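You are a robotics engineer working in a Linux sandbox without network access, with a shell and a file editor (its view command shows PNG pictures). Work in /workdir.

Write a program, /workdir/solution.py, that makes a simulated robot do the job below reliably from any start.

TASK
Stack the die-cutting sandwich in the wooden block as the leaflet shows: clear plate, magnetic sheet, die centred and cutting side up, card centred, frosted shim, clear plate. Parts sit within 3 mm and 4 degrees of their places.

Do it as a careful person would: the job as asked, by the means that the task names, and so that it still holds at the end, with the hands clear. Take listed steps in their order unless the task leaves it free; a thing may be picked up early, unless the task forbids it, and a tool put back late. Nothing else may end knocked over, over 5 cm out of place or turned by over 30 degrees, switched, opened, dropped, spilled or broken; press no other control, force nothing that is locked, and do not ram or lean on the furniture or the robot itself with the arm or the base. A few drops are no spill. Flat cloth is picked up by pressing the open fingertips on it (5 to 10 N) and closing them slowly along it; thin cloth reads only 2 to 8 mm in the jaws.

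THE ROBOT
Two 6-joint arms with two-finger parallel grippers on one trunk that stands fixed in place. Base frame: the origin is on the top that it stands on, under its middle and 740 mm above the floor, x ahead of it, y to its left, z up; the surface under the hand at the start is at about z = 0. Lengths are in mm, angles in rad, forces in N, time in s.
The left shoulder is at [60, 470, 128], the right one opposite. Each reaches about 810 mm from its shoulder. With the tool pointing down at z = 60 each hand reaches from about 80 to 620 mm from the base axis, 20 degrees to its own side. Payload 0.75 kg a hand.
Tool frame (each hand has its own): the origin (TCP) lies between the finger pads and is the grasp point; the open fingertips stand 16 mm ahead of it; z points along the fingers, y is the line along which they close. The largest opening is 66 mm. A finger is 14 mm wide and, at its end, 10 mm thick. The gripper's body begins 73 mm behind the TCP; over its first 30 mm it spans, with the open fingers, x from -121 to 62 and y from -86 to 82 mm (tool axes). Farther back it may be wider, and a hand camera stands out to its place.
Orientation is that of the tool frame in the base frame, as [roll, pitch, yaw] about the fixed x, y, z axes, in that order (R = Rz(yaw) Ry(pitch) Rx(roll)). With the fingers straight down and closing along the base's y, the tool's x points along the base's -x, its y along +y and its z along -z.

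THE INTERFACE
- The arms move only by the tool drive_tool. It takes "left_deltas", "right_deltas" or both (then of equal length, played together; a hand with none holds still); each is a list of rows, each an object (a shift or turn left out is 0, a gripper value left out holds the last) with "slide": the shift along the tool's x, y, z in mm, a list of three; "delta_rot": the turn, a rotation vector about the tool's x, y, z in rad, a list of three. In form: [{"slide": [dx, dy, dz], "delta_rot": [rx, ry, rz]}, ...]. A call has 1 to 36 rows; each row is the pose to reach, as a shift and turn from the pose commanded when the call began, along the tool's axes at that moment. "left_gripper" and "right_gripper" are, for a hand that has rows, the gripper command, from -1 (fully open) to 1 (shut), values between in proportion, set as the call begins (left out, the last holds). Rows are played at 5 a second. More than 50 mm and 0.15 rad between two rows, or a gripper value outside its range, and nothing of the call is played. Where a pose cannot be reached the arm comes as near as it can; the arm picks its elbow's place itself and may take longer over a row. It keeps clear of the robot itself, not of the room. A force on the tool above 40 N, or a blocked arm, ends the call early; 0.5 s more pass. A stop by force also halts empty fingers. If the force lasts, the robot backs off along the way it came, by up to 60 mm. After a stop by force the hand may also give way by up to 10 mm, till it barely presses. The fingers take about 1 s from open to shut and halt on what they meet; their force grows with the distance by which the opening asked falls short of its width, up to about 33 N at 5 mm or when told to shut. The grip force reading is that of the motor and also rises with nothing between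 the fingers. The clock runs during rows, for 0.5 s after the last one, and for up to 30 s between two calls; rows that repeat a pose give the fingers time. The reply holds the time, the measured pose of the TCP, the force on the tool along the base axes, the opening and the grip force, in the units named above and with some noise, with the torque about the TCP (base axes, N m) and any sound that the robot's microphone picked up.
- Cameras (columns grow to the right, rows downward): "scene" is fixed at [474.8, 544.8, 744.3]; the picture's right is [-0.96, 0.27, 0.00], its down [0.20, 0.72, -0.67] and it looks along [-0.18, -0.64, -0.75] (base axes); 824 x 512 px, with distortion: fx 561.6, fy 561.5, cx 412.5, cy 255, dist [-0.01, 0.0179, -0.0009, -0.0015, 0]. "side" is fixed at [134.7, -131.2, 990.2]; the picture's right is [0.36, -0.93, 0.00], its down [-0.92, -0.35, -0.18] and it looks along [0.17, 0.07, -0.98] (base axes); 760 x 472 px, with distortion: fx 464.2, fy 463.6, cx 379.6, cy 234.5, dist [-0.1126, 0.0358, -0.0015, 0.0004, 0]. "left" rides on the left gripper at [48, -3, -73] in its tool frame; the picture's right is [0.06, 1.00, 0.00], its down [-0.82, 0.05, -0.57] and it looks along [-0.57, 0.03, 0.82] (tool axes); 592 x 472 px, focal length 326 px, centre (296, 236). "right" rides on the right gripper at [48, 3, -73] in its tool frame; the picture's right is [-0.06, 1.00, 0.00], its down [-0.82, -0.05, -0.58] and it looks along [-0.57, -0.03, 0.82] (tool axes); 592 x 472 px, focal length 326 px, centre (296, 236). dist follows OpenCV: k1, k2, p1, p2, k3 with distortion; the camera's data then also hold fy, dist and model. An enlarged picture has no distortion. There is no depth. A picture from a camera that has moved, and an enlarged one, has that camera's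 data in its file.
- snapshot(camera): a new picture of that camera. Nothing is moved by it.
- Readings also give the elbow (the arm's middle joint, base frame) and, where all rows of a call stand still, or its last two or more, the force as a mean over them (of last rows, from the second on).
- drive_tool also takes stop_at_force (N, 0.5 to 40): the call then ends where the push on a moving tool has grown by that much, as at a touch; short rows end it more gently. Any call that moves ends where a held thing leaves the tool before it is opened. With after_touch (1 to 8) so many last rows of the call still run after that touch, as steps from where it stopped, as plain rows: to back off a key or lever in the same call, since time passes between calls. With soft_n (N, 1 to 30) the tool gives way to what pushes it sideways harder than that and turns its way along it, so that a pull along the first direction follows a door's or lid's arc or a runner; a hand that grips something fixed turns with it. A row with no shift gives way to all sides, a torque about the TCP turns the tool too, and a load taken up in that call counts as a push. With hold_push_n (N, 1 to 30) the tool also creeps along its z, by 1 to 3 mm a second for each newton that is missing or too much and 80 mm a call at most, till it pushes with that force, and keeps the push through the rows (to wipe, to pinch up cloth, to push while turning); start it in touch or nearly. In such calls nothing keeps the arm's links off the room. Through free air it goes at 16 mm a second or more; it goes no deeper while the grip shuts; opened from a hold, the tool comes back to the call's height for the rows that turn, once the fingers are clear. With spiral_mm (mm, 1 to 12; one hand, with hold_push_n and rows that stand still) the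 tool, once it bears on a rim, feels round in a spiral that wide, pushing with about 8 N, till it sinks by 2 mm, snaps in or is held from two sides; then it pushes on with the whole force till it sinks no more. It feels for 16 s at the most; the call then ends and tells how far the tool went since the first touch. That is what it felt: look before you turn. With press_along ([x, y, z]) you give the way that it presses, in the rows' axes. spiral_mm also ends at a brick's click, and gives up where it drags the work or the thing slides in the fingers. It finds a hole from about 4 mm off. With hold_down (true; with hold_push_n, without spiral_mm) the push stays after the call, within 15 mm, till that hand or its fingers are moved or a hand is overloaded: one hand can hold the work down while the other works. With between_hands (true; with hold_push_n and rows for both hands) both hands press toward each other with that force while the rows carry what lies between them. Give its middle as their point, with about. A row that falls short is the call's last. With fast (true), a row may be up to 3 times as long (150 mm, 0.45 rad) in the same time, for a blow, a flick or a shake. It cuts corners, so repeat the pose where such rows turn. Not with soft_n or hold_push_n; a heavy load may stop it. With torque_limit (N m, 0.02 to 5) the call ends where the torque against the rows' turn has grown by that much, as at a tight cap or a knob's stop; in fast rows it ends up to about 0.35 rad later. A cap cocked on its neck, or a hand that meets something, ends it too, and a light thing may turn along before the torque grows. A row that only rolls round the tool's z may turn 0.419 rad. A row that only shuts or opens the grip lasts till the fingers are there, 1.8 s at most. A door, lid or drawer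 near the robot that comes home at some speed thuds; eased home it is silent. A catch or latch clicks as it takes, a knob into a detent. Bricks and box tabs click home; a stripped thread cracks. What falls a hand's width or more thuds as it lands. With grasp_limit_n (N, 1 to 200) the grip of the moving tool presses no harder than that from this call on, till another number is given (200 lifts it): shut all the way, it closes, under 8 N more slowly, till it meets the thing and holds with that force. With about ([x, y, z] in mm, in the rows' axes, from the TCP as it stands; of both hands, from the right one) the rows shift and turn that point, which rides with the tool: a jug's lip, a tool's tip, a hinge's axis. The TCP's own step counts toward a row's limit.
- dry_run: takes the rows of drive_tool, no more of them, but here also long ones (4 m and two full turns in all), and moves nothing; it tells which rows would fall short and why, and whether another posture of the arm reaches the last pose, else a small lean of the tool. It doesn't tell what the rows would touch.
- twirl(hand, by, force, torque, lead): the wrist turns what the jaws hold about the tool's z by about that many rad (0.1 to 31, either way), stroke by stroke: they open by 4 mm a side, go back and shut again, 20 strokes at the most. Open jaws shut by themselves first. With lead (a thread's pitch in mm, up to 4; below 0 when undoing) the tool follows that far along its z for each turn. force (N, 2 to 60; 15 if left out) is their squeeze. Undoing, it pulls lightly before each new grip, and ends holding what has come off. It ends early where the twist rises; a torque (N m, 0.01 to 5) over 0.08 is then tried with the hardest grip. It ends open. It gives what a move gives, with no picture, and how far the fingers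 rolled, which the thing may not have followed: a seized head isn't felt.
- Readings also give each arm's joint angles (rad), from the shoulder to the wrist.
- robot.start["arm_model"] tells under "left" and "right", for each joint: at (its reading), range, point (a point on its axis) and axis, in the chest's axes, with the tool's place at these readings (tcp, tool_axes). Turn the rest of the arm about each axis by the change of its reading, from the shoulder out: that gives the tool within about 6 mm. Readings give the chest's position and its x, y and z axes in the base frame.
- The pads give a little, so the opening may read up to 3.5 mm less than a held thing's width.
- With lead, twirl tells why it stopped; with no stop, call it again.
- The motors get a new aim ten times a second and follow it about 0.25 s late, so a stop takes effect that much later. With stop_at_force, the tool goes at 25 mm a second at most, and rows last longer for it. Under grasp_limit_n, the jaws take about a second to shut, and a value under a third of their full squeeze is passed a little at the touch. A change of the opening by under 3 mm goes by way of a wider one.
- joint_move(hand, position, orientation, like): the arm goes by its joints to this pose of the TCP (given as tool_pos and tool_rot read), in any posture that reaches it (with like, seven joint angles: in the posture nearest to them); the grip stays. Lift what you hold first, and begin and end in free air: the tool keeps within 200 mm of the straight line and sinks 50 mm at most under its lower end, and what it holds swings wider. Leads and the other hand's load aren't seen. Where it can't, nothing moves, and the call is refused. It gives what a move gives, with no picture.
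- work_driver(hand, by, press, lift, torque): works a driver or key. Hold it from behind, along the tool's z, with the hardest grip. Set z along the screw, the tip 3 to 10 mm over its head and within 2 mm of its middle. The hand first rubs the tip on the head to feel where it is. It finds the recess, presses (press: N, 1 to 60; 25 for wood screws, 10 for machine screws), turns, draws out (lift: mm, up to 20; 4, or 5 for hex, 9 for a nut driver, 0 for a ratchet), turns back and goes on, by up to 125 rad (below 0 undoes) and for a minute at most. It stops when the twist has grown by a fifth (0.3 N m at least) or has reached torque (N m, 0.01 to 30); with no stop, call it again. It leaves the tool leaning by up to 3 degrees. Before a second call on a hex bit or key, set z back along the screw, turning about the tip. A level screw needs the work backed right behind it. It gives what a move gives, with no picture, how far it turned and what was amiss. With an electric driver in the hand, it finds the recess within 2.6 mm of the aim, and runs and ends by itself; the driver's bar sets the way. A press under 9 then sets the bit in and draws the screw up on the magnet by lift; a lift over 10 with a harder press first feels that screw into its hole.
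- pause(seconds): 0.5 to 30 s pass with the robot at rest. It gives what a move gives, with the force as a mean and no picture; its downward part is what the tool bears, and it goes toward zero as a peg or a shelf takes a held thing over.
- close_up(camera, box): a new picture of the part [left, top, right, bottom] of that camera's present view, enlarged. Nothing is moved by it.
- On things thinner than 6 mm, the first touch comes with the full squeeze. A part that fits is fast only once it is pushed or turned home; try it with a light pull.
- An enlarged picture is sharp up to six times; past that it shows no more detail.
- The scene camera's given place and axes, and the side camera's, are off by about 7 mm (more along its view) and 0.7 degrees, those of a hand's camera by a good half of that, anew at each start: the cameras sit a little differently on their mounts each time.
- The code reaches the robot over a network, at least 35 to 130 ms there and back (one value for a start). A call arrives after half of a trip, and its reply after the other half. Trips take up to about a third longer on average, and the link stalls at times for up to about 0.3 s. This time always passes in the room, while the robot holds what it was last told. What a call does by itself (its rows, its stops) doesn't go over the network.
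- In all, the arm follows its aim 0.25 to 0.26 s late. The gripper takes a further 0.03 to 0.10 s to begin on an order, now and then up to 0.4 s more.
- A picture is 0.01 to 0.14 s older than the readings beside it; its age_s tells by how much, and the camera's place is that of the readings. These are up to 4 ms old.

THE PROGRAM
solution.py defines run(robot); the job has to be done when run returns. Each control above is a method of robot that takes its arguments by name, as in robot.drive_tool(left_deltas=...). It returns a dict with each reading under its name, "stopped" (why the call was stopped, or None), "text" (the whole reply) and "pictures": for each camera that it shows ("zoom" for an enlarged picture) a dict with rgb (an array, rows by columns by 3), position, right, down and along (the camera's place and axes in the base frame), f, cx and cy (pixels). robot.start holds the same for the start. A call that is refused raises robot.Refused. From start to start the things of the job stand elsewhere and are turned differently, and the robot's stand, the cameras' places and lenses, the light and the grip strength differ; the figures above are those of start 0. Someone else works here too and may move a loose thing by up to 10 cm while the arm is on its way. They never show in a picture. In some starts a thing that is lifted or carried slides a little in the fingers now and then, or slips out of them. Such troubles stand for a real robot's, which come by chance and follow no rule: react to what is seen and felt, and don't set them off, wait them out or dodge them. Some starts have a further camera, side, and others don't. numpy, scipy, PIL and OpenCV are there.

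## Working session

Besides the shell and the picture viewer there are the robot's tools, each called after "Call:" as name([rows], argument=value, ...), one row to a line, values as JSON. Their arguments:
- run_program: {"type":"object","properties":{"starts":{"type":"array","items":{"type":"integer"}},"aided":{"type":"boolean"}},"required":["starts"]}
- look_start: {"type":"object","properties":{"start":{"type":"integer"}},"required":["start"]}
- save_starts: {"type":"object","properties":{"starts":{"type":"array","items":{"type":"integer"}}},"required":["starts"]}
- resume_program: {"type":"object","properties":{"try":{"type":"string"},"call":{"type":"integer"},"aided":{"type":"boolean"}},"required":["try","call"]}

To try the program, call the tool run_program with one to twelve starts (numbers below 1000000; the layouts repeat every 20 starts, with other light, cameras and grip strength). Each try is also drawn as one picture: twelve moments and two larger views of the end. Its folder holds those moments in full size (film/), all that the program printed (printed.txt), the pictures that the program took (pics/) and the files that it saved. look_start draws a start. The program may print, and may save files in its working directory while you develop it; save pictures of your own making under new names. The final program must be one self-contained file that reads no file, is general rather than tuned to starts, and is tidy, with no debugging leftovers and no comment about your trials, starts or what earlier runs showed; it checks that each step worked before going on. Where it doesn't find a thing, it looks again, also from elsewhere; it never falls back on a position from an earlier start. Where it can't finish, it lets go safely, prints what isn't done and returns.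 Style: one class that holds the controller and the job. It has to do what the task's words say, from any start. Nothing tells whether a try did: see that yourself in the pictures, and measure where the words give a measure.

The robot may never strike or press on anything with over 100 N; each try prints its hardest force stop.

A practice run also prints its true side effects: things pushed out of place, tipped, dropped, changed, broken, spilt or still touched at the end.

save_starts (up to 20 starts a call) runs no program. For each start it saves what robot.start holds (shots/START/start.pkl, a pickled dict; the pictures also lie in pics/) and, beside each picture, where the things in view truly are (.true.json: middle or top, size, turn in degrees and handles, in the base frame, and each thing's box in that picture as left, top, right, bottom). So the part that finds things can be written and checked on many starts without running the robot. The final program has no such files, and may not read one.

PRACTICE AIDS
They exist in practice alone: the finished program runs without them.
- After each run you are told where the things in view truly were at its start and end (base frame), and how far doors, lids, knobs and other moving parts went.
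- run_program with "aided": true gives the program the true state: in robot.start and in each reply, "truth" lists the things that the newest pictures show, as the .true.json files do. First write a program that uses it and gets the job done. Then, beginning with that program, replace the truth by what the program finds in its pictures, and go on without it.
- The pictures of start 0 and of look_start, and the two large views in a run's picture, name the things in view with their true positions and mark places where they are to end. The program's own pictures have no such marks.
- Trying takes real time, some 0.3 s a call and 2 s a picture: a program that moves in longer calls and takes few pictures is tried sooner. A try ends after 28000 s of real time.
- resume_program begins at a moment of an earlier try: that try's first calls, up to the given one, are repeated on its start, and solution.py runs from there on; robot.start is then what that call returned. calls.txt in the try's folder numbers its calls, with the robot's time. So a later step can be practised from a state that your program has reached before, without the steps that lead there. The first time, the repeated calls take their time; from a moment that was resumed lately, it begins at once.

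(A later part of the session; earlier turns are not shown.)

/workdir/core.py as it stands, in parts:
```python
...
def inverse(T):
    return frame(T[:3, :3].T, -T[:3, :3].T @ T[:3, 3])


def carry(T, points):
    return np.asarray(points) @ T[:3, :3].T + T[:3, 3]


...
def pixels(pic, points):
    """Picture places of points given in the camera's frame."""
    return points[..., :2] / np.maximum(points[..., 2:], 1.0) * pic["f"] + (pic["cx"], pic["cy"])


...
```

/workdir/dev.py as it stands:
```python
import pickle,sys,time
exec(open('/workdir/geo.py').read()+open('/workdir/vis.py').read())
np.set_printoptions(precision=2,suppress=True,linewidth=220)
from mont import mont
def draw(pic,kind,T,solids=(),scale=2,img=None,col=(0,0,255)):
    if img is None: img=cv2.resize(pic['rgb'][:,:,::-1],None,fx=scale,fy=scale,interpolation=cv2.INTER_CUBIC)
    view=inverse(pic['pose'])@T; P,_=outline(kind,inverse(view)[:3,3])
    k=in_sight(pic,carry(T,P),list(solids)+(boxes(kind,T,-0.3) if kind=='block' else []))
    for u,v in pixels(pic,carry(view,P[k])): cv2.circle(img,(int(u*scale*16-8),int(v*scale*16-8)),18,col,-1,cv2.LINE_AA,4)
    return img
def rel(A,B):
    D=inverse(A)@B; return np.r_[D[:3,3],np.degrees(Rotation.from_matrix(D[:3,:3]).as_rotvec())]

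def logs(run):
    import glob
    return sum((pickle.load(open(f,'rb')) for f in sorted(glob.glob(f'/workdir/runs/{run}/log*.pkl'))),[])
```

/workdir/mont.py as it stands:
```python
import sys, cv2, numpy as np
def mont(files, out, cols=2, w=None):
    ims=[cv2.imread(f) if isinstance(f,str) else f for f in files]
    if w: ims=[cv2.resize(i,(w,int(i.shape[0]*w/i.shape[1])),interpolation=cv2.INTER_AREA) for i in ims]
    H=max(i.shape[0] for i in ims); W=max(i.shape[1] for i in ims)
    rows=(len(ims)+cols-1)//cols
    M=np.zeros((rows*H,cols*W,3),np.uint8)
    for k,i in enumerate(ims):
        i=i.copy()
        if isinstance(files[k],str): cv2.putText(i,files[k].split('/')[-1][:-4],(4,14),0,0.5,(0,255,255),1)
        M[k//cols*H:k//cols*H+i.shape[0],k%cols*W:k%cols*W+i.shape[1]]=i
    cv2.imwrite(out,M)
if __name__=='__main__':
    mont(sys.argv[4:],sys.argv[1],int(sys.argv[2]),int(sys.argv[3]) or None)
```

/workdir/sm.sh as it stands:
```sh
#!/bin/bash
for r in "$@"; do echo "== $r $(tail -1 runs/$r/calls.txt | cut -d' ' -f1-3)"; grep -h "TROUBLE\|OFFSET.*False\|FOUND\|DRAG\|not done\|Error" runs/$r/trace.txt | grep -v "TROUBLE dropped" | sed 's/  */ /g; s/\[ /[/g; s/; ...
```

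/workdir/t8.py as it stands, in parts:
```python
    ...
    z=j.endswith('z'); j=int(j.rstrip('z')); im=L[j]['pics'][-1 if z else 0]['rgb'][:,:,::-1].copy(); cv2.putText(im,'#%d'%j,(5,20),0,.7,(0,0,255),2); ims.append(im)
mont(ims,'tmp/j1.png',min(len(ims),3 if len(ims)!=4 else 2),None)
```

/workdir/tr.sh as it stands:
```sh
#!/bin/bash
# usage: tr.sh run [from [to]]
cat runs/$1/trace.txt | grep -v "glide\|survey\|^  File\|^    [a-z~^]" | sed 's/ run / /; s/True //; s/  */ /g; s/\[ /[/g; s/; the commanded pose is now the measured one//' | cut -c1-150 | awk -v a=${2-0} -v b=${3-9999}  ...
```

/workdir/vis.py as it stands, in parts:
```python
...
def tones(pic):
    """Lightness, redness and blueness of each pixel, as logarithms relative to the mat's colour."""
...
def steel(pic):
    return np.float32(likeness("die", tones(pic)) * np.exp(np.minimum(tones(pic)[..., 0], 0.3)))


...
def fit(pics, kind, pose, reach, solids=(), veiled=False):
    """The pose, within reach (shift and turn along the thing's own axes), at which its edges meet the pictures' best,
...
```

Call:
run_program(starts=[4,5,8,9,11,12,14,15,16,17,19], aided=true)

```text
start 4: the program ran to its end; ended at 465 s after 300 calls; force stops 0; side effects: none; picture: runs/033_start4/film.png
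truly, at the start (base frame, mm): lay-up block middle [262.0, 98.0, 29.0], turned -19.0 degrees; narrow cutting plate middle [286.0, 271.0, 19.0], turned -92.0 degrees; narrow magnetic sheet middle [404.0, -152.0, 18.0], turned -92.0 degrees; snowflake die middle [432.0, 117.0, 18.0], turned -92.0 degrees; card panel middle [429.0, 12.0, 18.0], turned -92.0 degrees; narrow frosted shim middle [416.0, 267.0, 18.0], turned -92.0 degrees; narrow cutting plate middle [275.0, -149.0, 19.0], turned -92.0 degrees; green project board middle [355.0, 59.0, 9.0], turned -92.0 degrees; sandwich leaflet middle [641.0, 72.0, 133.0], turned -92.0 degrees
truly, at the end (base frame, mm): lay-up block middle [264.0, 103.0, 30.0], turned -22.0 degrees; narrow cutting plate middle [264.0, 103.0, 45.0], turned -22.0 degrees; narrow magnetic sheet middle [263.0, 103.0, 38.0], turned -23.0 degrees; snowflake die middle [260.0, 98.0, 40.0], turned 160.0 degrees; card panel middle [265.0, 103.0, 43.0], turned -20.0 degrees; narrow frosted shim middle [264.0, 103.0, 42.0], turned -22.0 degrees; narrow cutting plate middle [263.0, 103.0, 35.0], turned -23.0 degrees
not done: []

start 5: the program ran to its end; ended at 365 s after 277 calls; force stops 0; side effects: none; picture: runs/033_start5/film.png
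truly, at the start (base frame, mm): lay-up block middle [202.0, 20.0, 31.0], turned -174.0 degrees; narrow cutting plate middle [197.0, 284.0, 19.0], turned -91.0 degrees; narrow magnetic sheet middle [322.0, -137.0, 18.0], turned -91.0 degrees; snowflake die middle [345.0, 132.0, 18.0], turned -91.0 degrees; card panel middle [344.0, 27.0, 18.0], turned -91.0 degrees; narrow frosted shim middle [327.0, 283.0, 18.0], turned -91.0 degrees; narrow cutting plate middle [192.0, -136.0, 19.0], turned -91.0 degrees; green project board middle [269.0, 73.0, 9.0], turned -91.0 degrees; sandwich leaflet middle [537.0, 70.0, 133.0], turned -90.0 degrees
truly, at the end (base frame, mm): lay-up block middle [202.0, 19.0, 31.0], turned -174.0 degrees; narrow cutting plate middle [202.0, 20.0, 45.0], turned 5.0 degrees; narrow magnetic sheet middle [203.0, 19.0, 39.0], turned -175.0 degrees; snowflake die middle [201.0, 19.0, 40.0], turned -174.0 degrees; card panel middle [202.0, 20.0, 42.0], turned 5.0 degrees; narrow frosted shim middle [202.0, 19.0, 43.0], turned 6.0 degrees; narrow cutting plate middle [202.0, 19.0, 37.0], turned -174.0 degrees
not done: []

start 8: the program ran to its end; ended at 429 s after 271 calls; force stops 0; side effects: none; picture: runs/033_start8/film.png
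truly, at the start (base frame, mm): lay-up block middle [200.0, 84.0, 31.0], turned 58.0 degrees; narrow cutting plate middle [195.0, 280.0, 19.0], turned -90.0 degrees; narrow magnetic sheet middle [325.0, -140.0, 18.0], turned -90.0 degrees; snowflake die middle [345.0, 130.0, 18.0], turned -90.0 degrees; card panel middle [345.0, 25.0, 18.0], turned -90.0 degrees; narrow frosted shim middle [325.0, 280.0, 18.0], turned -90.0 degrees; narrow cutting plate middle [195.0, -140.0, 19.0], turned -90.0 degrees; sandwich leaflet middle [542.0, 142.0, 133.0], turned -88.0 degrees; green project board middle [270.0, 70.0, 9.0], turned -90.0 degrees
truly, at the end (base frame, mm): lay-up block middle [200.0, 84.0, 31.0], turned 57.0 degrees; narrow cutting plate middle [200.0, 84.0, 45.0], turned -123.0 degrees; narrow magnetic sheet middle [200.0, 84.0, 39.0], turned -123.0 degrees; snowflake die middle [199.0, 85.0, 40.0], turned -123.0 degrees; card panel middle [201.0, 84.0, 42.0], turned -123.0 degrees; narrow frosted shim middle [200.0, 84.0, 43.0], turned -122.0 degrees; narrow cutting plate middle [200.0, 83.0, 37.0], turned -123.0 degrees
solution.py:991: RuntimeWarning: invalid value encountered in arccos
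  self.note("options", *[(np.r_[p[:3, 3], np.degrees(np.arccos(p[2, 2]))].round().astype(int).tolist(), round(float(s), 2)) for p, s in options[1:]])
solution.py:991: RuntimeWarning: invalid value encountered in cast
  self.note("options", *[(np.r_[p[:3, 3], np.degrees(np.arccos(p[2, 2]))].round().astype(int).tolist(), round(float(s), 2)) for p, s in options[1:]])
ROUBLE the right arm was stopped: stopped in row 9 (right hand): the held thing left the tool; the commanded pose is now the measured one
not done: []

start 9: the program did not end by itself; ended at 583 s after 227 calls; force stops 0; side effects: none; picture: runs/033_start9/film.png
truly, at the start (base frame, mm): lay-up block middle [201.0, 49.0, 31.0], turned 171.0 degrees; narrow cutting plate middle [195.0, 280.0, 19.0], turned -90.0 degrees; narrow magnetic sheet middle [325.0, -140.0, 18.0], turned -90.0 degrees; snowflake die middle [345.0, 130.0, 18.0], turned -90.0 degrees; card panel middle [345.0, 25.0, 18.0], turned -90.0 degrees; narrow frosted shim middle [325.0, 280.0, 18.0], turned -90.0 degrees; narrow cutting plate middle [195.0, -140.0, 19.0], turned -90.0 degrees; green project board middle [270.0, 70.0, 9.0], turned -90.0 degrees; sandwich leaflet middle [538.0, 56.0, 133.0], turned -89.0 degrees
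truly, at the end (base frame, mm): lay-up block middle [202.0, 48.0, 31.0], turned 171.0 degrees; narrow cutting plate middle [195.0, 280.0, 19.0], turned -90.0 degrees; narrow magnetic sheet middle [202.0, 49.0, 39.0], turned 171.0 degrees; snowflake die middle [177.0, 51.0, 40.0], turned -154.0 degrees; card panel middle [345.0, 25.0, 18.0], turned -90.0 degrees; narrow frosted shim middle [325.0, 280.0, 18.0], turned -90.0 degrees; narrow cutting plate middle [201.0, 49.0, 37.0], turned 171.0 degrees; green project board middle [270.0, 70.0, 9.0], turned -90.0 degrees; sandwich leaflet middle [538.0, 56.0, 133.0], turned -89.0 degrees

start 11: the program ran to its end; ended at 366 s after 255 calls; force stops 0; side effects: none; picture: runs/033_start11/film.png
truly, at the start (base frame, mm): lay-up block middle [221.0, 73.0, 31.0], turned -92.0 degrees; narrow cutting plate middle [197.0, 284.0, 19.0], turned -92.0 degrees; narrow magnetic sheet middle [315.0, -140.0, 18.0], turned -92.0 degrees; snowflake die middle [343.0, 129.0, 18.0], turned -92.0 degrees; card panel middle [340.0, 24.0, 18.0], turned -92.0 degrees; narrow frosted shim middle [327.0, 280.0, 18.0], turned -92.0 degrees; narrow cutting plate middle [185.0, -136.0, 19.0], turned -92.0 degrees; green project board middle [266.0, 72.0, 9.0], turned -92.0 degrees; sandwich leaflet middle [541.0, 61.0, 133.0], turned -90.0 degrees
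truly, at the end (base frame, mm): lay-up block middle [221.0, 73.0, 31.0], turned -92.0 degrees; narrow cutting plate middle [221.0, 73.0, 45.0], turned -92.0 degrees; narrow magnetic sheet middle [222.0, 74.0, 39.0], turned -92.0 degrees; snowflake die middle [221.0, 73.0, 40.0], turned -92.0 degrees; card panel middle [221.0, 73.0, 42.0], turned -91.0 degrees; narrow frosted shim middle [221.0, 73.0, 43.0], turned -92.0 degrees; narrow cutting plate middle [222.0, 74.0, 37.0], turned -92.0 degrees
not done: []

start 12: the program ran to its end; ended at 931 s after 407 calls; force stops 1, the hardest at 40 N; side effects: none; picture: runs/033_start12/film.png
truly, at the start (base frame, mm): lay-up block middle [220.0, 66.0, 31.0], turned -92.0 degrees; narrow cutting plate middle [196.0, 277.0, 19.0], turned -92.0 degrees; narrow magnetic sheet middle [314.0, -147.0, 18.0], turned -92.0 degrees; snowflake die middle [342.0, 123.0, 18.0], turned -92.0 degrees; card panel middle [339.0, 18.0, 18.0], turned -92.0 degrees; narrow frosted shim middle [326.0, 273.0, 18.0], turned -92.0 degrees; narrow cutting plate middle [185.0, -143.0, 19.0], turned -92.0 degrees; green project board middle [265.0, 65.0, 9.0], turned -92.0 degrees; sandwich leaflet middle [537.0, 70.0, 133.0], turned -90.0 degrees
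truly, at the end (base frame, mm): lay-up block middle [168.0, 66.0, 31.0], turned -84.0 degrees; narrow cutting plate middle [64.0, 11.0, 3.0], turned -101.0 degrees; narrow magnetic sheet middle [149.0, 64.0, 52.0], turned -84.0 degrees; snowflake die middle [153.0, 68.0, 67.0], turned -84.0 degrees; card panel middle [64.0, 4.0, 1.0], turned -145.0 degrees; narrow frosted shim middle [60.0, -7.0, 1.0], turned -105.0 degrees; narrow cutting plate middle [152.0, 65.0, 52.0], turned -84.0 degrees
solution.py:991: RuntimeWarning: invalid value encountered in arccos
  self.note("options", *[(np.r_[p[:3, 3], np.degrees(np.arccos(p[2, 2]))].round().astype(int).tolist(), round(float(s), 2)) for p, s in options[1:]])
solution.py:991: RuntimeWarning: invalid value encountered in cast
  self.note("options", *[(np.r_[p[:3, 3], np.degrees(np.arccos(p[2, 2]))].round().astype(int).tolist(), round(float(s), 2)) for p, s in options[1:]])
 hand): the force on the tool passed its limit at 40 N (the readings are from after the stop); the commanded pose is now the measured one
not done: []

start 14: the program ran to its end; ended at 4840 s after 1091 calls; force stops 1, the hardest at 45 N; side effects: none; picture: runs/033_start14/film.png
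truly, at the start (base frame, mm): lay-up block middle [274.0, 5.0, 31.0], turned -90.0 degrees; narrow cutting plate middle [245.0, 215.0, 19.0], turned -90.0 degrees; narrow magnetic sheet middle [373.0, -206.0, 18.0], turned -90.0 degrees; snowflake die middle [394.0, 64.0, 18.0], turned -90.0 degrees; card panel middle [394.0, -41.0, 18.0], turned -90.0 degrees; narrow frosted shim middle [375.0, 214.0, 18.0], turned -90.0 degrees; narrow cutting plate middle [243.0, -205.0, 19.0], turned -90.0 degrees; green project board middle [319.0, 4.0, 9.0], turned -90.0 degrees; sandwich leaflet middle [595.0, -21.0, 133.0], turned -90.0 degrees
truly, at the end (base frame, mm): lay-up block middle [274.0, 4.0, 31.0], turned -90.0 degrees; narrow cutting plate middle [303.0, 265.0, 11.0], turned -86.0 degrees; narrow magnetic sheet middle [373.0, -206.0, 18.0], turned -90.0 degrees; snowflake die middle [394.0, 64.0, 18.0], turned -90.0 degrees; card panel middle [394.0, -41.0, 18.0], turned -90.0 degrees; narrow frosted shim middle [300.0, 262.0, 13.0], turned -84.0 degrees; narrow cutting plate middle [243.0, -205.0, 19.0], turned -90.0 degrees
solution.py:991: RuntimeWarning: invalid value encountered in arccos
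  self.note("options", *[(np.r_[p[:3, 3], np.degrees(np.arccos(p[2, 2]))].round().astype(int).tolist(), round(float(s), 2)) for p, s in options[1:]])
solution.py:991: RuntimeWarning: invalid value encountered in cast
  self.note("options", *[(np.r_[p[:3, 3], np.degrees(np.arccos(p[2, 2]))].round().astype(int).tolist(), round(float(s), 2)) for p, s in options[1:]])
eadings are from after the stop); the commanded pose is now the measured one
not done: ['lower plate', 'magnet', 'die', 'card', 'shim', 'upper plate']

start 15: the program ran to its end; ended at 653 s after 191 calls; force stops 0; side effects: none; picture: runs/033_start15/film.png
truly, at the start (base frame, mm): lay-up block middle [224.0, 64.0, 31.0], turned -90.0 degrees; narrow cutting plate middle [196.0, 274.0, 19.0], turned -90.0 degrees; narrow magnetic sheet middle [323.0, -147.0, 18.0], turned -90.0 degrees; snowflake die middle [345.0, 123.0, 18.0], turned -90.0 degrees; card panel middle [344.0, 18.0, 18.0], turned -90.0 degrees; narrow frosted shim middle [326.0, 273.0, 18.0], turned -90.0 degrees; narrow cutting plate middle [193.0, -146.0, 19.0], turned -90.0 degrees; green project board middle [269.0, 64.0, 9.0], turned -90.0 degrees; sandwich leaflet middle [545.0, 59.0, 133.0], turned -91.0 degrees
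truly, at the end (base frame, mm): lay-up block middle [224.0, 64.0, 31.0], turned -90.0 degrees; narrow cutting plate middle [196.0, 274.0, 19.0], turned -90.0 degrees; narrow magnetic sheet middle [225.0, 64.0, 39.0], turned -90.0 degrees; snowflake die middle [345.0, 123.0, 18.0], turned -90.0 degrees; card panel middle [344.0, 18.0, 18.0], turned -90.0 degrees; narrow frosted shim middle [326.0, 273.0, 18.0], turned -90.0 degrees; narrow cutting plate middle [225.0, 63.0, 37.0], turned -90.0 degrees
solution.py:991: RuntimeWarning: invalid value encountered in arccos
  self.note("options", *[(np.r_[p[:3, 3], np.degrees(np.arccos(p[2, 2]))].round().astype(int).tolist(), round(float(s), 2)) for p, s in options[1:]])
solution.py:991: RuntimeWarning: invalid value encountered in cast
  self.note("options", *[(np.r_[p[:3, 3], np.degrees(np.arccos(p[2, 2]))].round().astype(int).tolist(), round(float(s), 2)) for p, s in options[1:]])
TROUBLE the die isn't to be found
not done: ['die', 'card', 'shim', 'upper plate']

start 16: the program ran to its end; ended at 376 s after 138 calls; force stops 0; side effects: none; picture: runs/033_start16/film.png
truly, at the start (base frame, mm): lay-up block middle [220.0, 66.0, 31.0], turned -88.0 degrees; narrow cutting plate middle [183.0, 275.0, 19.0], turned -88.0 degrees; narrow magnetic sheet middle [326.0, -141.0, 18.0], turned -88.0 degrees; snowflake die middle [338.0, 129.0, 18.0], turned -88.0 degrees; card panel middle [341.0, 24.0, 18.0], turned -88.0 degrees; narrow frosted shim middle [313.0, 279.0, 18.0], turned -88.0 degrees; narrow cutting plate middle [196.0, -145.0, 19.0], turned -88.0 degrees; green project board middle [264.0, 67.0, 9.0], turned -88.0 degrees; sandwich leaflet middle [540.0, 38.0, 133.0],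 turned -91.0 degrees
truly, at the end (base frame, mm): lay-up block middle [219.0, 66.0, 31.0], turned -88.0 degrees; narrow cutting plate middle [183.0, 275.0, 19.0], turned -88.0 degrees; narrow magnetic sheet middle [219.0, 65.0, 39.0], turned -89.0 degrees; snowflake die middle [338.0, 129.0, 18.0], turned -88.0 degrees; card panel middle [341.0, 24.0, 18.0], turned -88.0 degrees; narrow frosted shim middle [313.0, 279.0, 18.0], turned -88.0 degrees; narrow cutting plate middle [219.0, 65.0, 37.0], turned -89.0 degrees
solution.py:991: RuntimeWarning: invalid value encountered in arccos
  self.note("options", *[(np.r_[p[:3, 3], np.degrees(np.arccos(p[2, 2]))].round().astype(int).tolist(), round(float(s), 2)) for p, s in options[1:]])
solution.py:991: RuntimeWarning: invalid value encountered in cast
  self.note("options", *[(np.r_[p[:3, 3], np.degrees(np.arccos(p[2, 2]))].round().astype(int).tolist(), round(float(s), 2)) for p, s in options[1:]])
TROUBLE the die isn't to be found
not done: ['die', 'card', 'shim', 'upper plate']

start 17: the program ran to its end; ended at 5553 s after 2006 calls; force stops 1, the hardest at 40 N; side effects: none; picture: runs/033_start17/film.png
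truly, at the start (base frame, mm): lay-up block middle [269.0, 40.0, 31.0], turned -81.0 degrees; narrow cutting plate middle [284.0, 230.0, 19.0], turned -91.0 degrees; narrow magnetic sheet middle [409.0, -192.0, 18.0], turned -91.0 degrees; snowflake die middle [432.0, 78.0, 18.0], turned -91.0 degrees; card panel middle [431.0, -27.0, 18.0], turned -91.0 degrees; narrow frosted shim middle [414.0, 228.0, 18.0], turned -91.0 degrees; narrow cutting plate middle [279.0, -190.0, 19.0], turned -91.0 degrees; green project board middle [356.0, 19.0, 9.0], turned -91.0 degrees; sandwich leaflet middle [641.0, 34.0, 133.0], turned -89.0 degrees
truly, at the end (base frame, mm): lay-up block middle [261.0, 72.0, 31.0], turned -83.0 degrees; narrow cutting plate middle [285.0, 228.0, 35.0], turned -91.0 degrees; narrow magnetic sheet middle [261.0, 72.0, 39.0], turned -83.0 degrees; snowflake die middle [264.0, 63.0, 40.0], turned -85.0 degrees; card panel middle [235.0, 65.0, 40.0], turned -87.0 degrees; narrow frosted shim middle [285.0, 215.0, 37.0], turned -91.0 degrees; narrow cutting plate middle [261.0, 72.0, 37.0], turned -83.0 degrees
solution.py:991: RuntimeWarning: invalid value encountered in arccos
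  self.note("options", *[(np.r_[p[:3, 3], np.degrees(np.arccos(p[2, 2]))].round().astype(int).tolist(), round(float(s), 2)) for p, s in options[1:]])
solution.py:991: RuntimeWarning: invalid value encountered in cast
  self.note("options", *[(np.r_[p[:3, 3], np.degrees(np.arccos(p[2, 2]))].round().astype(int).tolist(), round(float(s), 2)) for p, s in options[1:]])
orce on the tool passed its limit at 40 N (the readings are from after the stop); the commanded pose is now the measured one
not done: ['upper plate']

start 19: the program ran to its end; ended at 363 s after 265 calls; force stops 0; side effects: none; picture: runs/033_start19/film.png
truly, at the start (base frame, mm): lay-up block middle [225.0, 38.0, 31.0], turned 76.0 degrees; narrow cutting plate middle [274.0, 256.0, 19.0], turned -90.0 degrees; narrow magnetic sheet middle [405.0, -164.0, 18.0], turned -90.0 degrees; snowflake die middle [425.0, 106.0, 18.0], turned -90.0 degrees; card panel middle [425.0, 1.0, 18.0], turned -90.0 degrees; narrow frosted shim middle [404.0, 256.0, 18.0], turned -90.0 degrees; narrow cutting plate middle [275.0, -164.0, 19.0], turned -90.0 degrees; green project board middle [350.0, 46.0, 9.0], turned -90.0 degrees; sandwich leaflet middle [632.0, 66.0, 133.0], turned -92.0 degrees
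truly, at the end (base frame, mm): lay-up block middle [225.0, 38.0, 31.0], turned 76.0 degrees; narrow cutting plate middle [225.0, 38.0, 45.0], turned -104.0 degrees; narrow magnetic sheet middle [225.0, 37.0, 39.0], turned -104.0 degrees; snowflake die middle [225.0, 39.0, 40.0], turned -103.0 degrees; card panel middle [225.0, 39.0, 42.0], turned -104.0 degrees; narrow frosted shim middle [225.0, 37.0, 43.0], turned -103.0 degrees; narrow cutting plate middle [225.0, 37.0, 37.0], turned -104.0 degrees
not done: []
```

```bash
cd /workdir; ls runs/033_start9; cat runs/033_start9/printed.txt | tail; tail -5 runs/033_start9/calls.txt | cut -c1-200; N=14 ./sm.sh 033_start4 033_start8 033_start12 033_start14 033_start15 033_start16 033_start17
```

```text
calls.txt
film
film.png
pics
printed.txt
solution.py
223 568.0 s drive_tool
224 573.5 s drive_tool
225 573.6 s snapshot
226 582.4 s drive_tool
227 582.5 s snapshot
== 033_start4 300 464.5 s
53 FOUND lower plate #1-2 [-75, -210, 9] -90 0 TRUE ([-73, -211, 10], -90, 0)
261 OFFSET die [1.34 1.78 -0. -0. -0. -0.47] False
304 OFFSET die [-0.74 3.2 -0. -0. -0. 0.46] False
not done: []
== 033_start8 271 429.4 s
STOP 9 (right hand): the held thing left the tool
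119 FOUND magnet #11-12 [39, -183, 8] 86 0 TRUE ([39, -183, 9], 86, 0)
157 FOUND magnet #14-16 [39, -183, 8] 86 1 TRUE ([39, -183, 9], 86, 0)
not done: []
== 033_start12 407 931.4 s
33 FOUND block #0-1 [-88, -6, 21] -87 0 TRUE ([-88, -7, 22], -87, 0)
190 OFFSET die [2.39 3.01 -0. 0. 0. -0.18] False
398 FOUND shim #60-61 [-87, 1, 34] -87 0 TRUE ([-87, 0, 34], -86, 0)
915 FOUND upper plate #71-96 [-88, 1, 32] -87 25 TRUE ([-113, -4, 43], -82, 71)
STOP 20 (left hand): the force on the tool passed its limit at 40 N (the readings are from after the stop)
not done: []
== 033_start14 1091 4839.9 s
42 FOUND block #0-2 [-45, 0, 21] -90 0 TRUE ([-45, 1, 22], -90, 0)
74 FOUND lower plate #3-4 [-75, 210, 10] 90 0 TRUE ([-74, 211, 10], -90, 0)
74 DRAG lower plate left [57.15 33.01 0. ] [-64.12 210.14 11.08]
137 FOUND lower plate #6-7 [-13, 240, 2] 90 0 TRUE ([-12, 240, 2], -90, 0)
137 DRAG lower plate left [-0. 12. 0.] [-13.48 240.02 3. ]
193 FOUND lower plate #9-10 [-15, 256, 2] -90 0 TRUE ([-14, 256, 2], -90, 0)
193 DRAG lower plate left [-6. -10.39 0. ] [-14.9 255.92 3. ]
245 FOUND lower plate #12-13 [55, 210, 7] -90 2 TRUE ([-23, 245, 2], -90, 0)
245 DRAG lower plate left [-57.16 32.99 0. ] [44.86 209.82 9.26]
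308 FOUND lower plate #15-16 [27, 227, 5] -90 12 TRUE ([-28, 246, 2], -90, 0)
308 DRAG lower plate left [-25.98 15. 0. ] [5.78 227.14 2.66]
365 FOUND lower plate #18-19 [27, 228, 5] -90 12 TRUE ([-28, 246, 2], -90, 0)
365 DRAG lower plate left [-25.98 15. 0. ] [5.74 227.86 2.65]
423 FOUND lower plate #21-22 [27, 228, 5] -90 11 TRUE ([-28, 246, 2], -90, 0)
== 033_start15 191 653.2 s
150 FOUND block #0-13 [-45, 50, 22] 90 0 TRUE ([-45, 0, 22], -90, 0)
182 FOUND lower plate #14-15 [-75, -160, 9] 90 0 TRUE ([-76, -210, 10], -90, 0)
256 FOUND magnet #22-23 [55, -160, 8] 90 0 TRUE ([54, -211, 9], -90, 0)
634 FOUND die #30-58 [75, 151, 9] -90 0 TRUE ([76, 59, 9], -90, 0)
TROUBLE the die isn't to be found
not done: ['die', 'card', 'shim', 'upper plate']
== 033_start16 138 376.3 s
366 FOUND die #15-40 [73, 59, 9] -90 0 TRUE ([76, 59, 9], -90, 0)
TROUBLE the die isn't to be found
not done: ['die', 'card', 'shim', 'upper plate']
== 033_start17 2006 5553.4 s
883 OFFSET upper plate [0.91 -0.04 7.34 -0.13 0.32 -0.08] False
883 FOUND upper plate #45-77 [-87, 18, 36] -80 0 TRUE ([-87, 18, 37], -80, 0)
997 FOUND upper plate #81-85 [-75, 213, 18] 89 2 TRUE ([-77, 211, 18], -90, 0)
STOP 4 (left hand): the force on the tool passed its limit at 40 N (the readings are from after the stop)
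1100 FOUND upper plate #92-93 [-75, 212, 26] -89 18 TRUE ([-76, 212, 27], -89, 18)
1169 FOUND upper plate #97-98 [-77, 213, 26] -89 18 TRUE ([-78, 213, 26], -88, 18)
1255 FOUND upper plate #102-104 [-75, 211, 27] -89 18 TRUE ([-76, 210, 27], -89, 18)
1322 FOUND upper plate #108-109 [-76, 211, 26] -90 18 TRUE ([-77, 211, 27], -89, 18)
1403 FOUND upper plate #113-115 [-74, 212, 26] -90 18 TRUE ([-76, 212, 27], -90, 18)
1487 FOUND upper plate #119-121 [-75, 211, 27] -89 18 TRUE ([-77, 212, 27], -89, 18)
1562 FOUND upper plate #125-126 [-75, 210, 25] -89 18 TRUE ([-77, 212, 26], -89, 18)
1645 FOUND upper plate #130-132 [-76, 215, 23] -88 16 TRUE ([-79, 217, 25], -90, 18)
1711 FOUND upper plate #136-137 [-75, 214, 25] -89 18 TRUE ([-77, 213, 26], -89, 18)
1781 FOUND upper plate #141-142 [-75, 213, 26] -89 18 TRUE ([-77, 213, 26], -89, 18)
```

```bash
cd /workdir && free -m; cat /sys/fs/cgroup/memory.max /sys/fs/cgroup/memory.peak /sys/fs/cgroup/memory.events 2>/dev/null; dmesg 2>/dev/null | tail -5; tail -32 runs/033_start9/calls.txt | cut -c1-100; ls runs/033_start9/pics | tail -8; ls -la --time-style=full-iso runs/033_*/calls.txt | cut -c30-
```

```text
               total        used        free      shared  buff/cache   available
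Mem:            3987         341        3044          13         839        3645
Swap:              0           0           0
196 458.2 s drive_tool
197 462.9 s drive_tool
198 466.9 s drive_tool
199 467.1 s snapshot
200 476.2 s drive_tool
201 476.3 s snapshot
202 483.7 s drive_tool
203 483.9 s snapshot
204 491.6 s drive_tool
205 491.7 s snapshot
206 499.0 s drive_tool
207 499.1 s snapshot
208 507.2 s drive_tool
209 511.7 s drive_tool
210 516.5 s drive_tool
211 516.7 s snapshot
212 524.0 s drive_tool
213 524.1 s snapshot
214 531.9 s drive_tool
215 532.0 s snapshot
216 539.5 s drive_tool
217 544.5 s drive_tool
218 549.2 s drive_tool
219 549.3 s snapshot
220 557.1 s drive_tool
221 557.2 s snapshot
222 563.4 s drive_tool
223 568.0 s drive_tool
224 573.5 s drive_tool
225 573.6 s snapshot
226 582.4 s drive_tool
227 582.5 s snapshot
257_right.json
257_right.png
259_right.json
259_right.png
264_left.json
264_left.png
266_left.json
266_left.png
4 1970-01-01 00:00:00.000000000 +0000 runs/033_start11/calls.txt
7 1970-01-01 00:00:00.000000000 +0000 runs/033_start12/calls.txt
7 1970-01-01 00:00:00.000000000 +0000 runs/033_start14/calls.txt
7 1970-01-01 00:00:00.000000000 +0000 runs/033_start15/calls.txt
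4 1970-01-01 00:00:00.000000000 +0000 runs/033_start16/calls.txt
1 1970-01-01 00:00:00.000000000 +0000 runs/033_start17/calls.txt
1 1970-01-01 00:00:00.000000000 +0000 runs/033_start19/calls.txt
1 1970-01-01 00:00:00.000000000 +0000 runs/033_start4/calls.txt
9 1970-01-01 00:00:00.000000000 +0000 runs/033_start5/calls.txt
9 1970-01-01 00:00:00.000000000 +0000 runs/033_start8/calls.txt
3 1970-01-01 00:00:00.000000000 +0000 runs/033_start9/calls.txt
```

View /workdir/runs/033_start9/film.png

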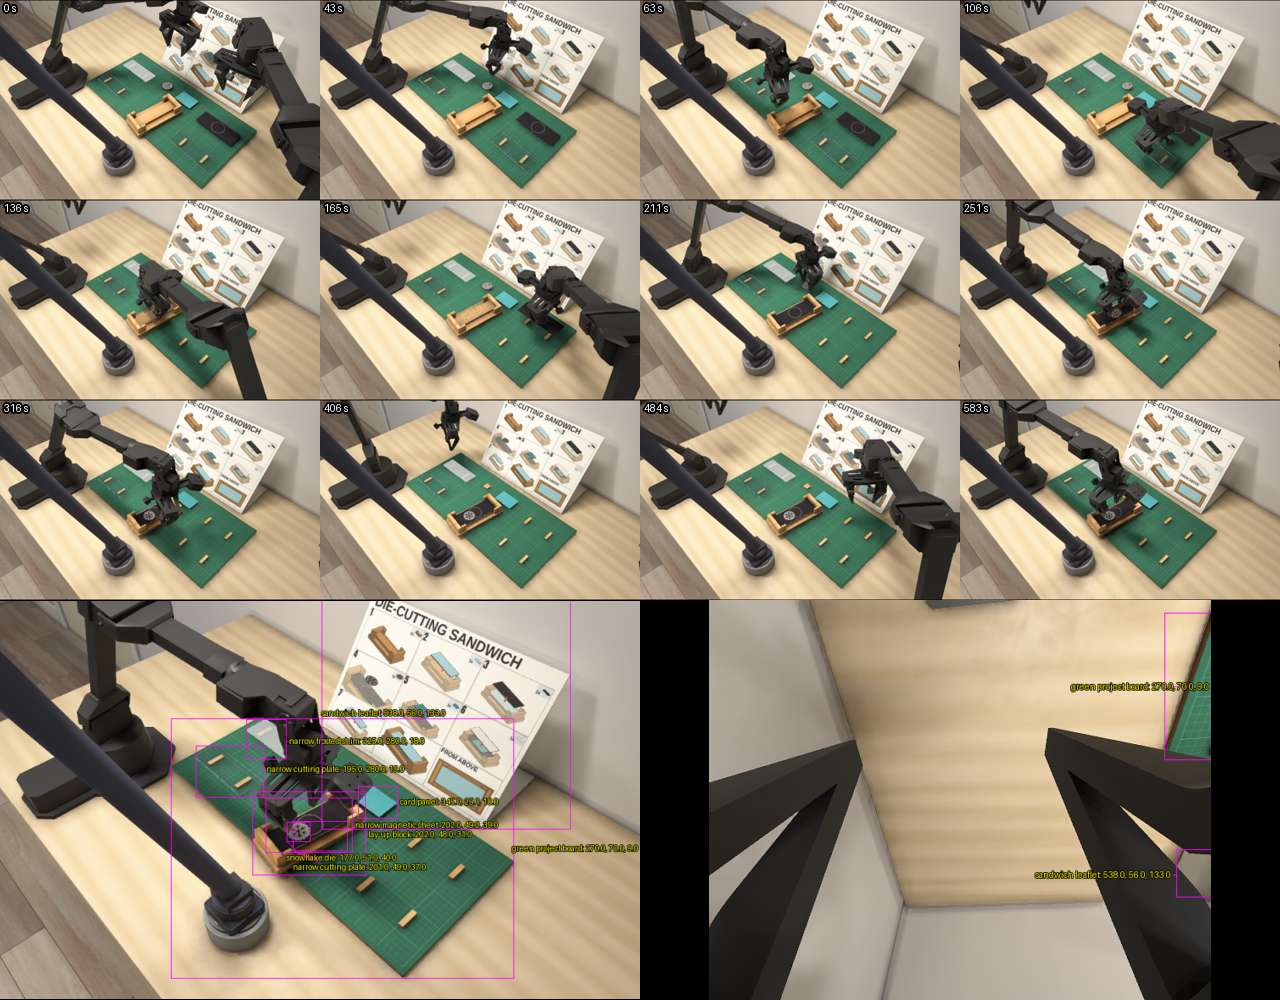

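```bash
cd /workdir && ./tr.sh 033_start15 0 60 | head -30; echo; ./tr.sh 033_start16 150 215 | head -30
```

```text
 >> 1 drive_tool block (224.0, 64.0, 31.0, -90.0, 0)
7 plan lower plate 7.4 right [-38. 0. 0.43] [5. 0.] 180.0 12 7.0
28 anchor [-23.4 -0.95] [50 -50 0]
28 look #0 c5 locate view [0. 0. 0.07] [0.48 0.35 -0.59] tip [-16.05 -27.13 101.17] gap 65.7
28 recognise block [-42.7 85.56 0. ] [0. 0. 89.8] 0.23
28 seek block 1 [-42.2 171.48 0. ] [0. 0. 89.66] 0.42
42 look #1 c9 seek view [-2.86 1.09 0.07] [-0.49 1.89 2.97] tip [-46.91 237.27 98.03] gap 66.0
42 seek block 2 [-46.51 221.11 0. ] [0. 0. -88.9] 0.36
51 look #2 c11 seek view [-3.61 1.45 -0.22] [-0.11 1.95 2.93] tip [-117.3 245.09 97.9 ] gap 66.0
59 look #3 c13 seek view [-1.46 2.11 -0.3 ] [-0.19 1.93 2.82] tip [-22.99 148.29 98.8 ] gap 66.0
59 seek block 1 [-44.9 50.28 0. ] [0. 0. 89.99] 0.94

168 look #20 c88 seek view [3.32 1.51 1.01] [-1.81 0.32 1.7 ] tip [151.87 115.04 74.76] gap 66.2
168 options ([63, 12, 5, 20], -0.09) ([60, 10, 5, 13], 0.0) ([53, 64, 12, 15], 0.06) ([159, -54, 3, 38], 0.02) ([165, -50, 1, 31], -0.01)
168 seek die 1 [52.74 64.05 12.03] [14.52 -5.69 24.24] 0.06
168 seek die 1 [52.74 64.05 12.03] [14.52 -5.69 24.24] 0.06
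183 look #21 c92 seek view [-6.78 1.75 -0.75] [1.52 3.78 -5.83] tip [-111.56 -300.61 100.53] gap 65.6
183 options ([-137, -292, 4, 40], -0.09) ([-97, -367, -7, 14], -0.05) ([-99, -367, -9, 0], 0.26) ([-16, -299, 6, 30], -0.1) ([-90, -384, -5, 9], -0.1)
183 seek die 1 [-98.86 -366.67 -9. ] [0. 0. 52.06] 0.26
191 look #22 c94 seek view [-6.42 5.83 -0.88] [3.03 3.13 -5.74] tip [-57.73 -375.69 103.78] gap 65.6
191 options ([-93, -409, -8, 3], -0.04) ([-92, -406, -9, 0], 0.13) ([-108, -412, -6, 3], -0.1) ([-108, -412, -9, 0], 0.0) ([-132, -406, -9, 0], -0.1) 
191 seek die 2 [-91.61 -405.84 -9. ] [0. 0. -35.85] 0.13
202 look #23 c98 seek view [5.1 1.23 0.3 ] [-1.73 0.29 1.82] tip [135.61 212.07 102.75] gap 66.2
202 options ([148, 114, 4, 77], 0.4) ([168, 161, -3, 30], 0.08) ([166, 140, -1, 21], 0.07) ([85, 56, 11, 35], -0.1)
202 seek die 1 [147.74 114.31 3.51] [-55.89 61.7 -70.31] 0.4
210 look #24 c100 seek view [2.78 1.59 0.97] [-1.93 0.04 1.58] tip [153.76 110.03 106.95] gap 66.2
210 options ([175, 136, -5, 16], 0.05) ([174, 125, -6, 17], 0.03) ([165, 144, 0, 23], 0.07) ([167, 159, -2, 17], 0.03) ([164, 160, 0, -922337203685477
210 seek die 2 [163.65 159.51 0. ] [0. 0. 30.43] 0.13
```

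```bash
cd /workdir && python - <<'P'
from dev import *
ims=[]
for r,idx in (('033_start16',(15,16,17)),('033_start15',(0,30,31))):
    L=logs(r)
    for j in idx:
        im=L[j]['pics'][0]['rgb'][:,:,::-1].copy(); cv2.putText(im,r[4:]+'#%d'%j,(5,20),0,.7,(0,0,255),2); ims.append(im)
mont(ims,'tmp/j1.png',3,None)
P
```

```text
(no output)
```

View /workdir/tmp/j1.png

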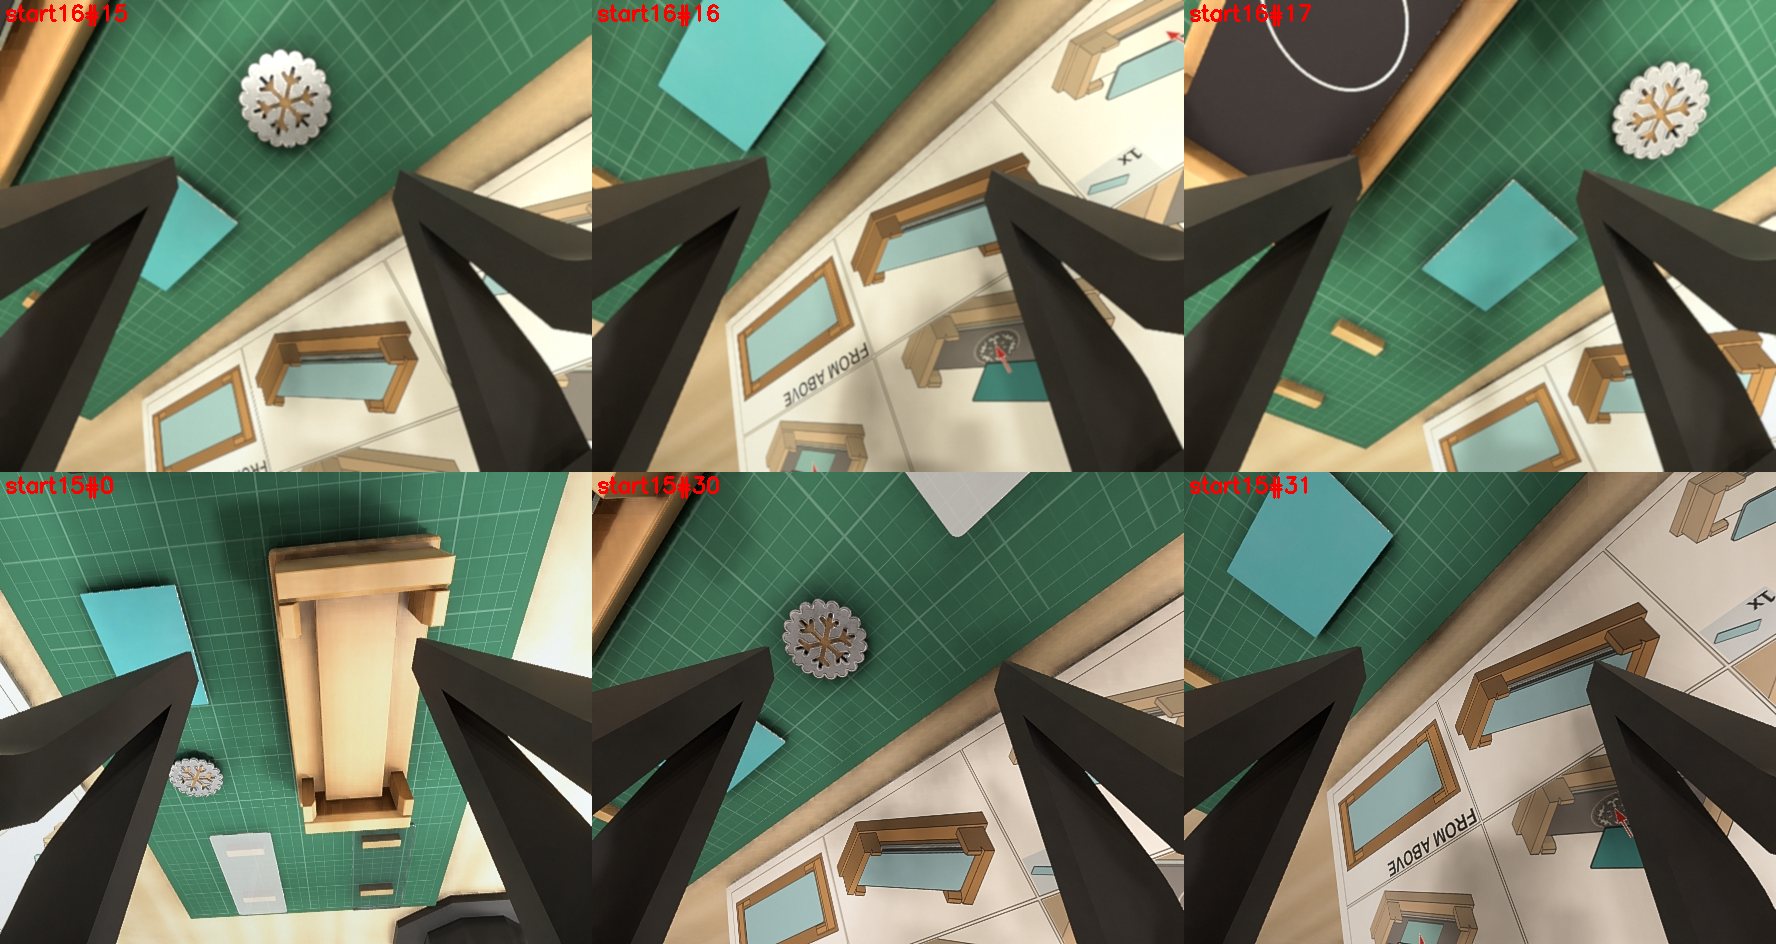

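```bash
cd /workdir && ./tr.sh 033_start16 120 150 | head -12; ./tr.sh 033_start15 295 330 | head; python - <<'P'
from dev import *
ims=[]
for r,j in (('033_start16',15),('033_start15',30)):
    L=logs(r); pic=L[j]['pics'][0]; p=L[j]['poses']['die']; print(p[:3,3], pic['sure'])
    q,s=fit([pic],'die',p,(12,12,0,0,0,0.12)); print(q[:3,3],s)
    uv=pixels(pic,carry(inverse(pic['pose']),q[:3,3])).astype(int)
    t=tones(pic); print(np.percentile(t[uv[1]-25:uv[1]+25,uv[0]-25:uv[0]+25].reshape(-1,3),[10,50,90],axis=0))
    a=draw(pic,'die',q,scale=3); b=cv2.resize(cv2.cvtColor(np.uint8(np.clip(steel(pic)*190,0,255)),cv2.COLOR_GRAY2BGR),None,fx=3,fy=3)
    for im in (a,b): ims.append(im[max(0,uv[1]*3-220):uv[1]*3+220,uv[0]*3-220:uv[0]*3+220])
mont(ims,'tmp/j1.png',4,None)
P
```

```text
126 look #16 c77 seek view [2.41 2.34 1.09] [-1.68 0.91 1.26] tip [141.95 -9.38 105.54] gap 66.2
126 options ([168, -74, 3, 54], 0.22) ([167, -84, 3, 54], 0.21) ([169, -53, 3, 54], 0.23) ([169, -66, 2, 54], 0.2)
126 seek die 2 [168.81 -53.2 2.84] [-31.41 48.15 -66.4 ] 0.23
133 look #17 c79 seek view [2.14 2.44 2. ] [-1.42 1.37 1.69] tip [16.43 -1.44 69.9 ] gap 66.2
133 options ([162, -63, 6, 41], 0.35) ([168, -67, 1, 41], 0.36) ([167, -50, 2, 42], 0.39) ([-42, -3, 33, 11], 0.02) ([-41, -1, 30, 0], 0.09)
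133 seek die 1 [166.87 -49.68 2.26] [17.45 38.89 44.29] 0.39
142 look #18 c81 seek view [2.22 2.2 1.16] [-1.73 0.95 1.24] tip [136.31 -15.56 105.42] gap 66.2
142 options ([165, -96, 1, 41], 0.23) ([163, -81, 4, 41], 0.25) ([165, -83, 1, 42], 0.22) ([166, -59, 3, 41], 0.21)
142 seek die 2 [162.78 -81.35 3.78] [25.06 34.92 58.48] 0.25
149 look #19 c83 seek view [3.23 1.76 1.04] [-1.57 0.74 1.56] tip [155.11 45.83 67.65] gap 66.2
149 options ([77, 97, 3, 9], -0.02) ([75, 94, 0, 0], 0.13) ([75, 94, 0, 0], 0.13) ([61, 78, 4, 14], 0.05) ([60, 79, 0, 0], 0.13) ([63, 78, 6, 16], 0.1
149 seek die 1 [74.63 93.64 0. ] [0. 0. 82.89] 0.13
295 look #28 c106 place sight_in [-0.13 -0.57 0.22] [0.48 0.5 -0.66] tip [-42.82 42.62 36.35] gap 55.1
295 held [0.17 -0.02 -0.03 0. 0.02 -0.01] 0.93 55.1
295 block [0.1 -0.01 0. 0. 0. 0. ] 0.89
 >> 111 drive_tool sheet (0.0 1.0) z [46.0, 48.0] yaw 0 tilt 0
301 settle [-44.32 42.92 30.65]
301 gate magnet [-0.35 -0.21 0.69] [0.12 -0.08 -0.04]
 >> 112 drive_tool sheet (0.0 1.0) z [38.0, 39.0] yaw 0 tilt 0
303 rise [-44.77 42.89 50.25] 63.3
305 look #29 c114 locate view [-0.1 -0.54 0.04] [0.48 0.42 -0.64] tip [-47.74 -13.15 90.25] gap 65.9
305 recognise magnet [-44.19 50.39 29. ] [0. 0. -89.94] 1.0
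[73. 59.  8.] True
[75.1  60.92  8.  ] 0.5448717948717948
[[-0.1   0.56 -0.01]
 [ 0.29  0.6   0.21]
 [ 0.61  0.75  0.27]]
[ 75. 151.   8.] True
[ 74.95 142.52   8.  ] 0.07692307692307693
[[-0.31 -0.02 -0.02]
 [-0.09 -0.   -0.  ]
 [ 0.05  0.11  0.04]]
```

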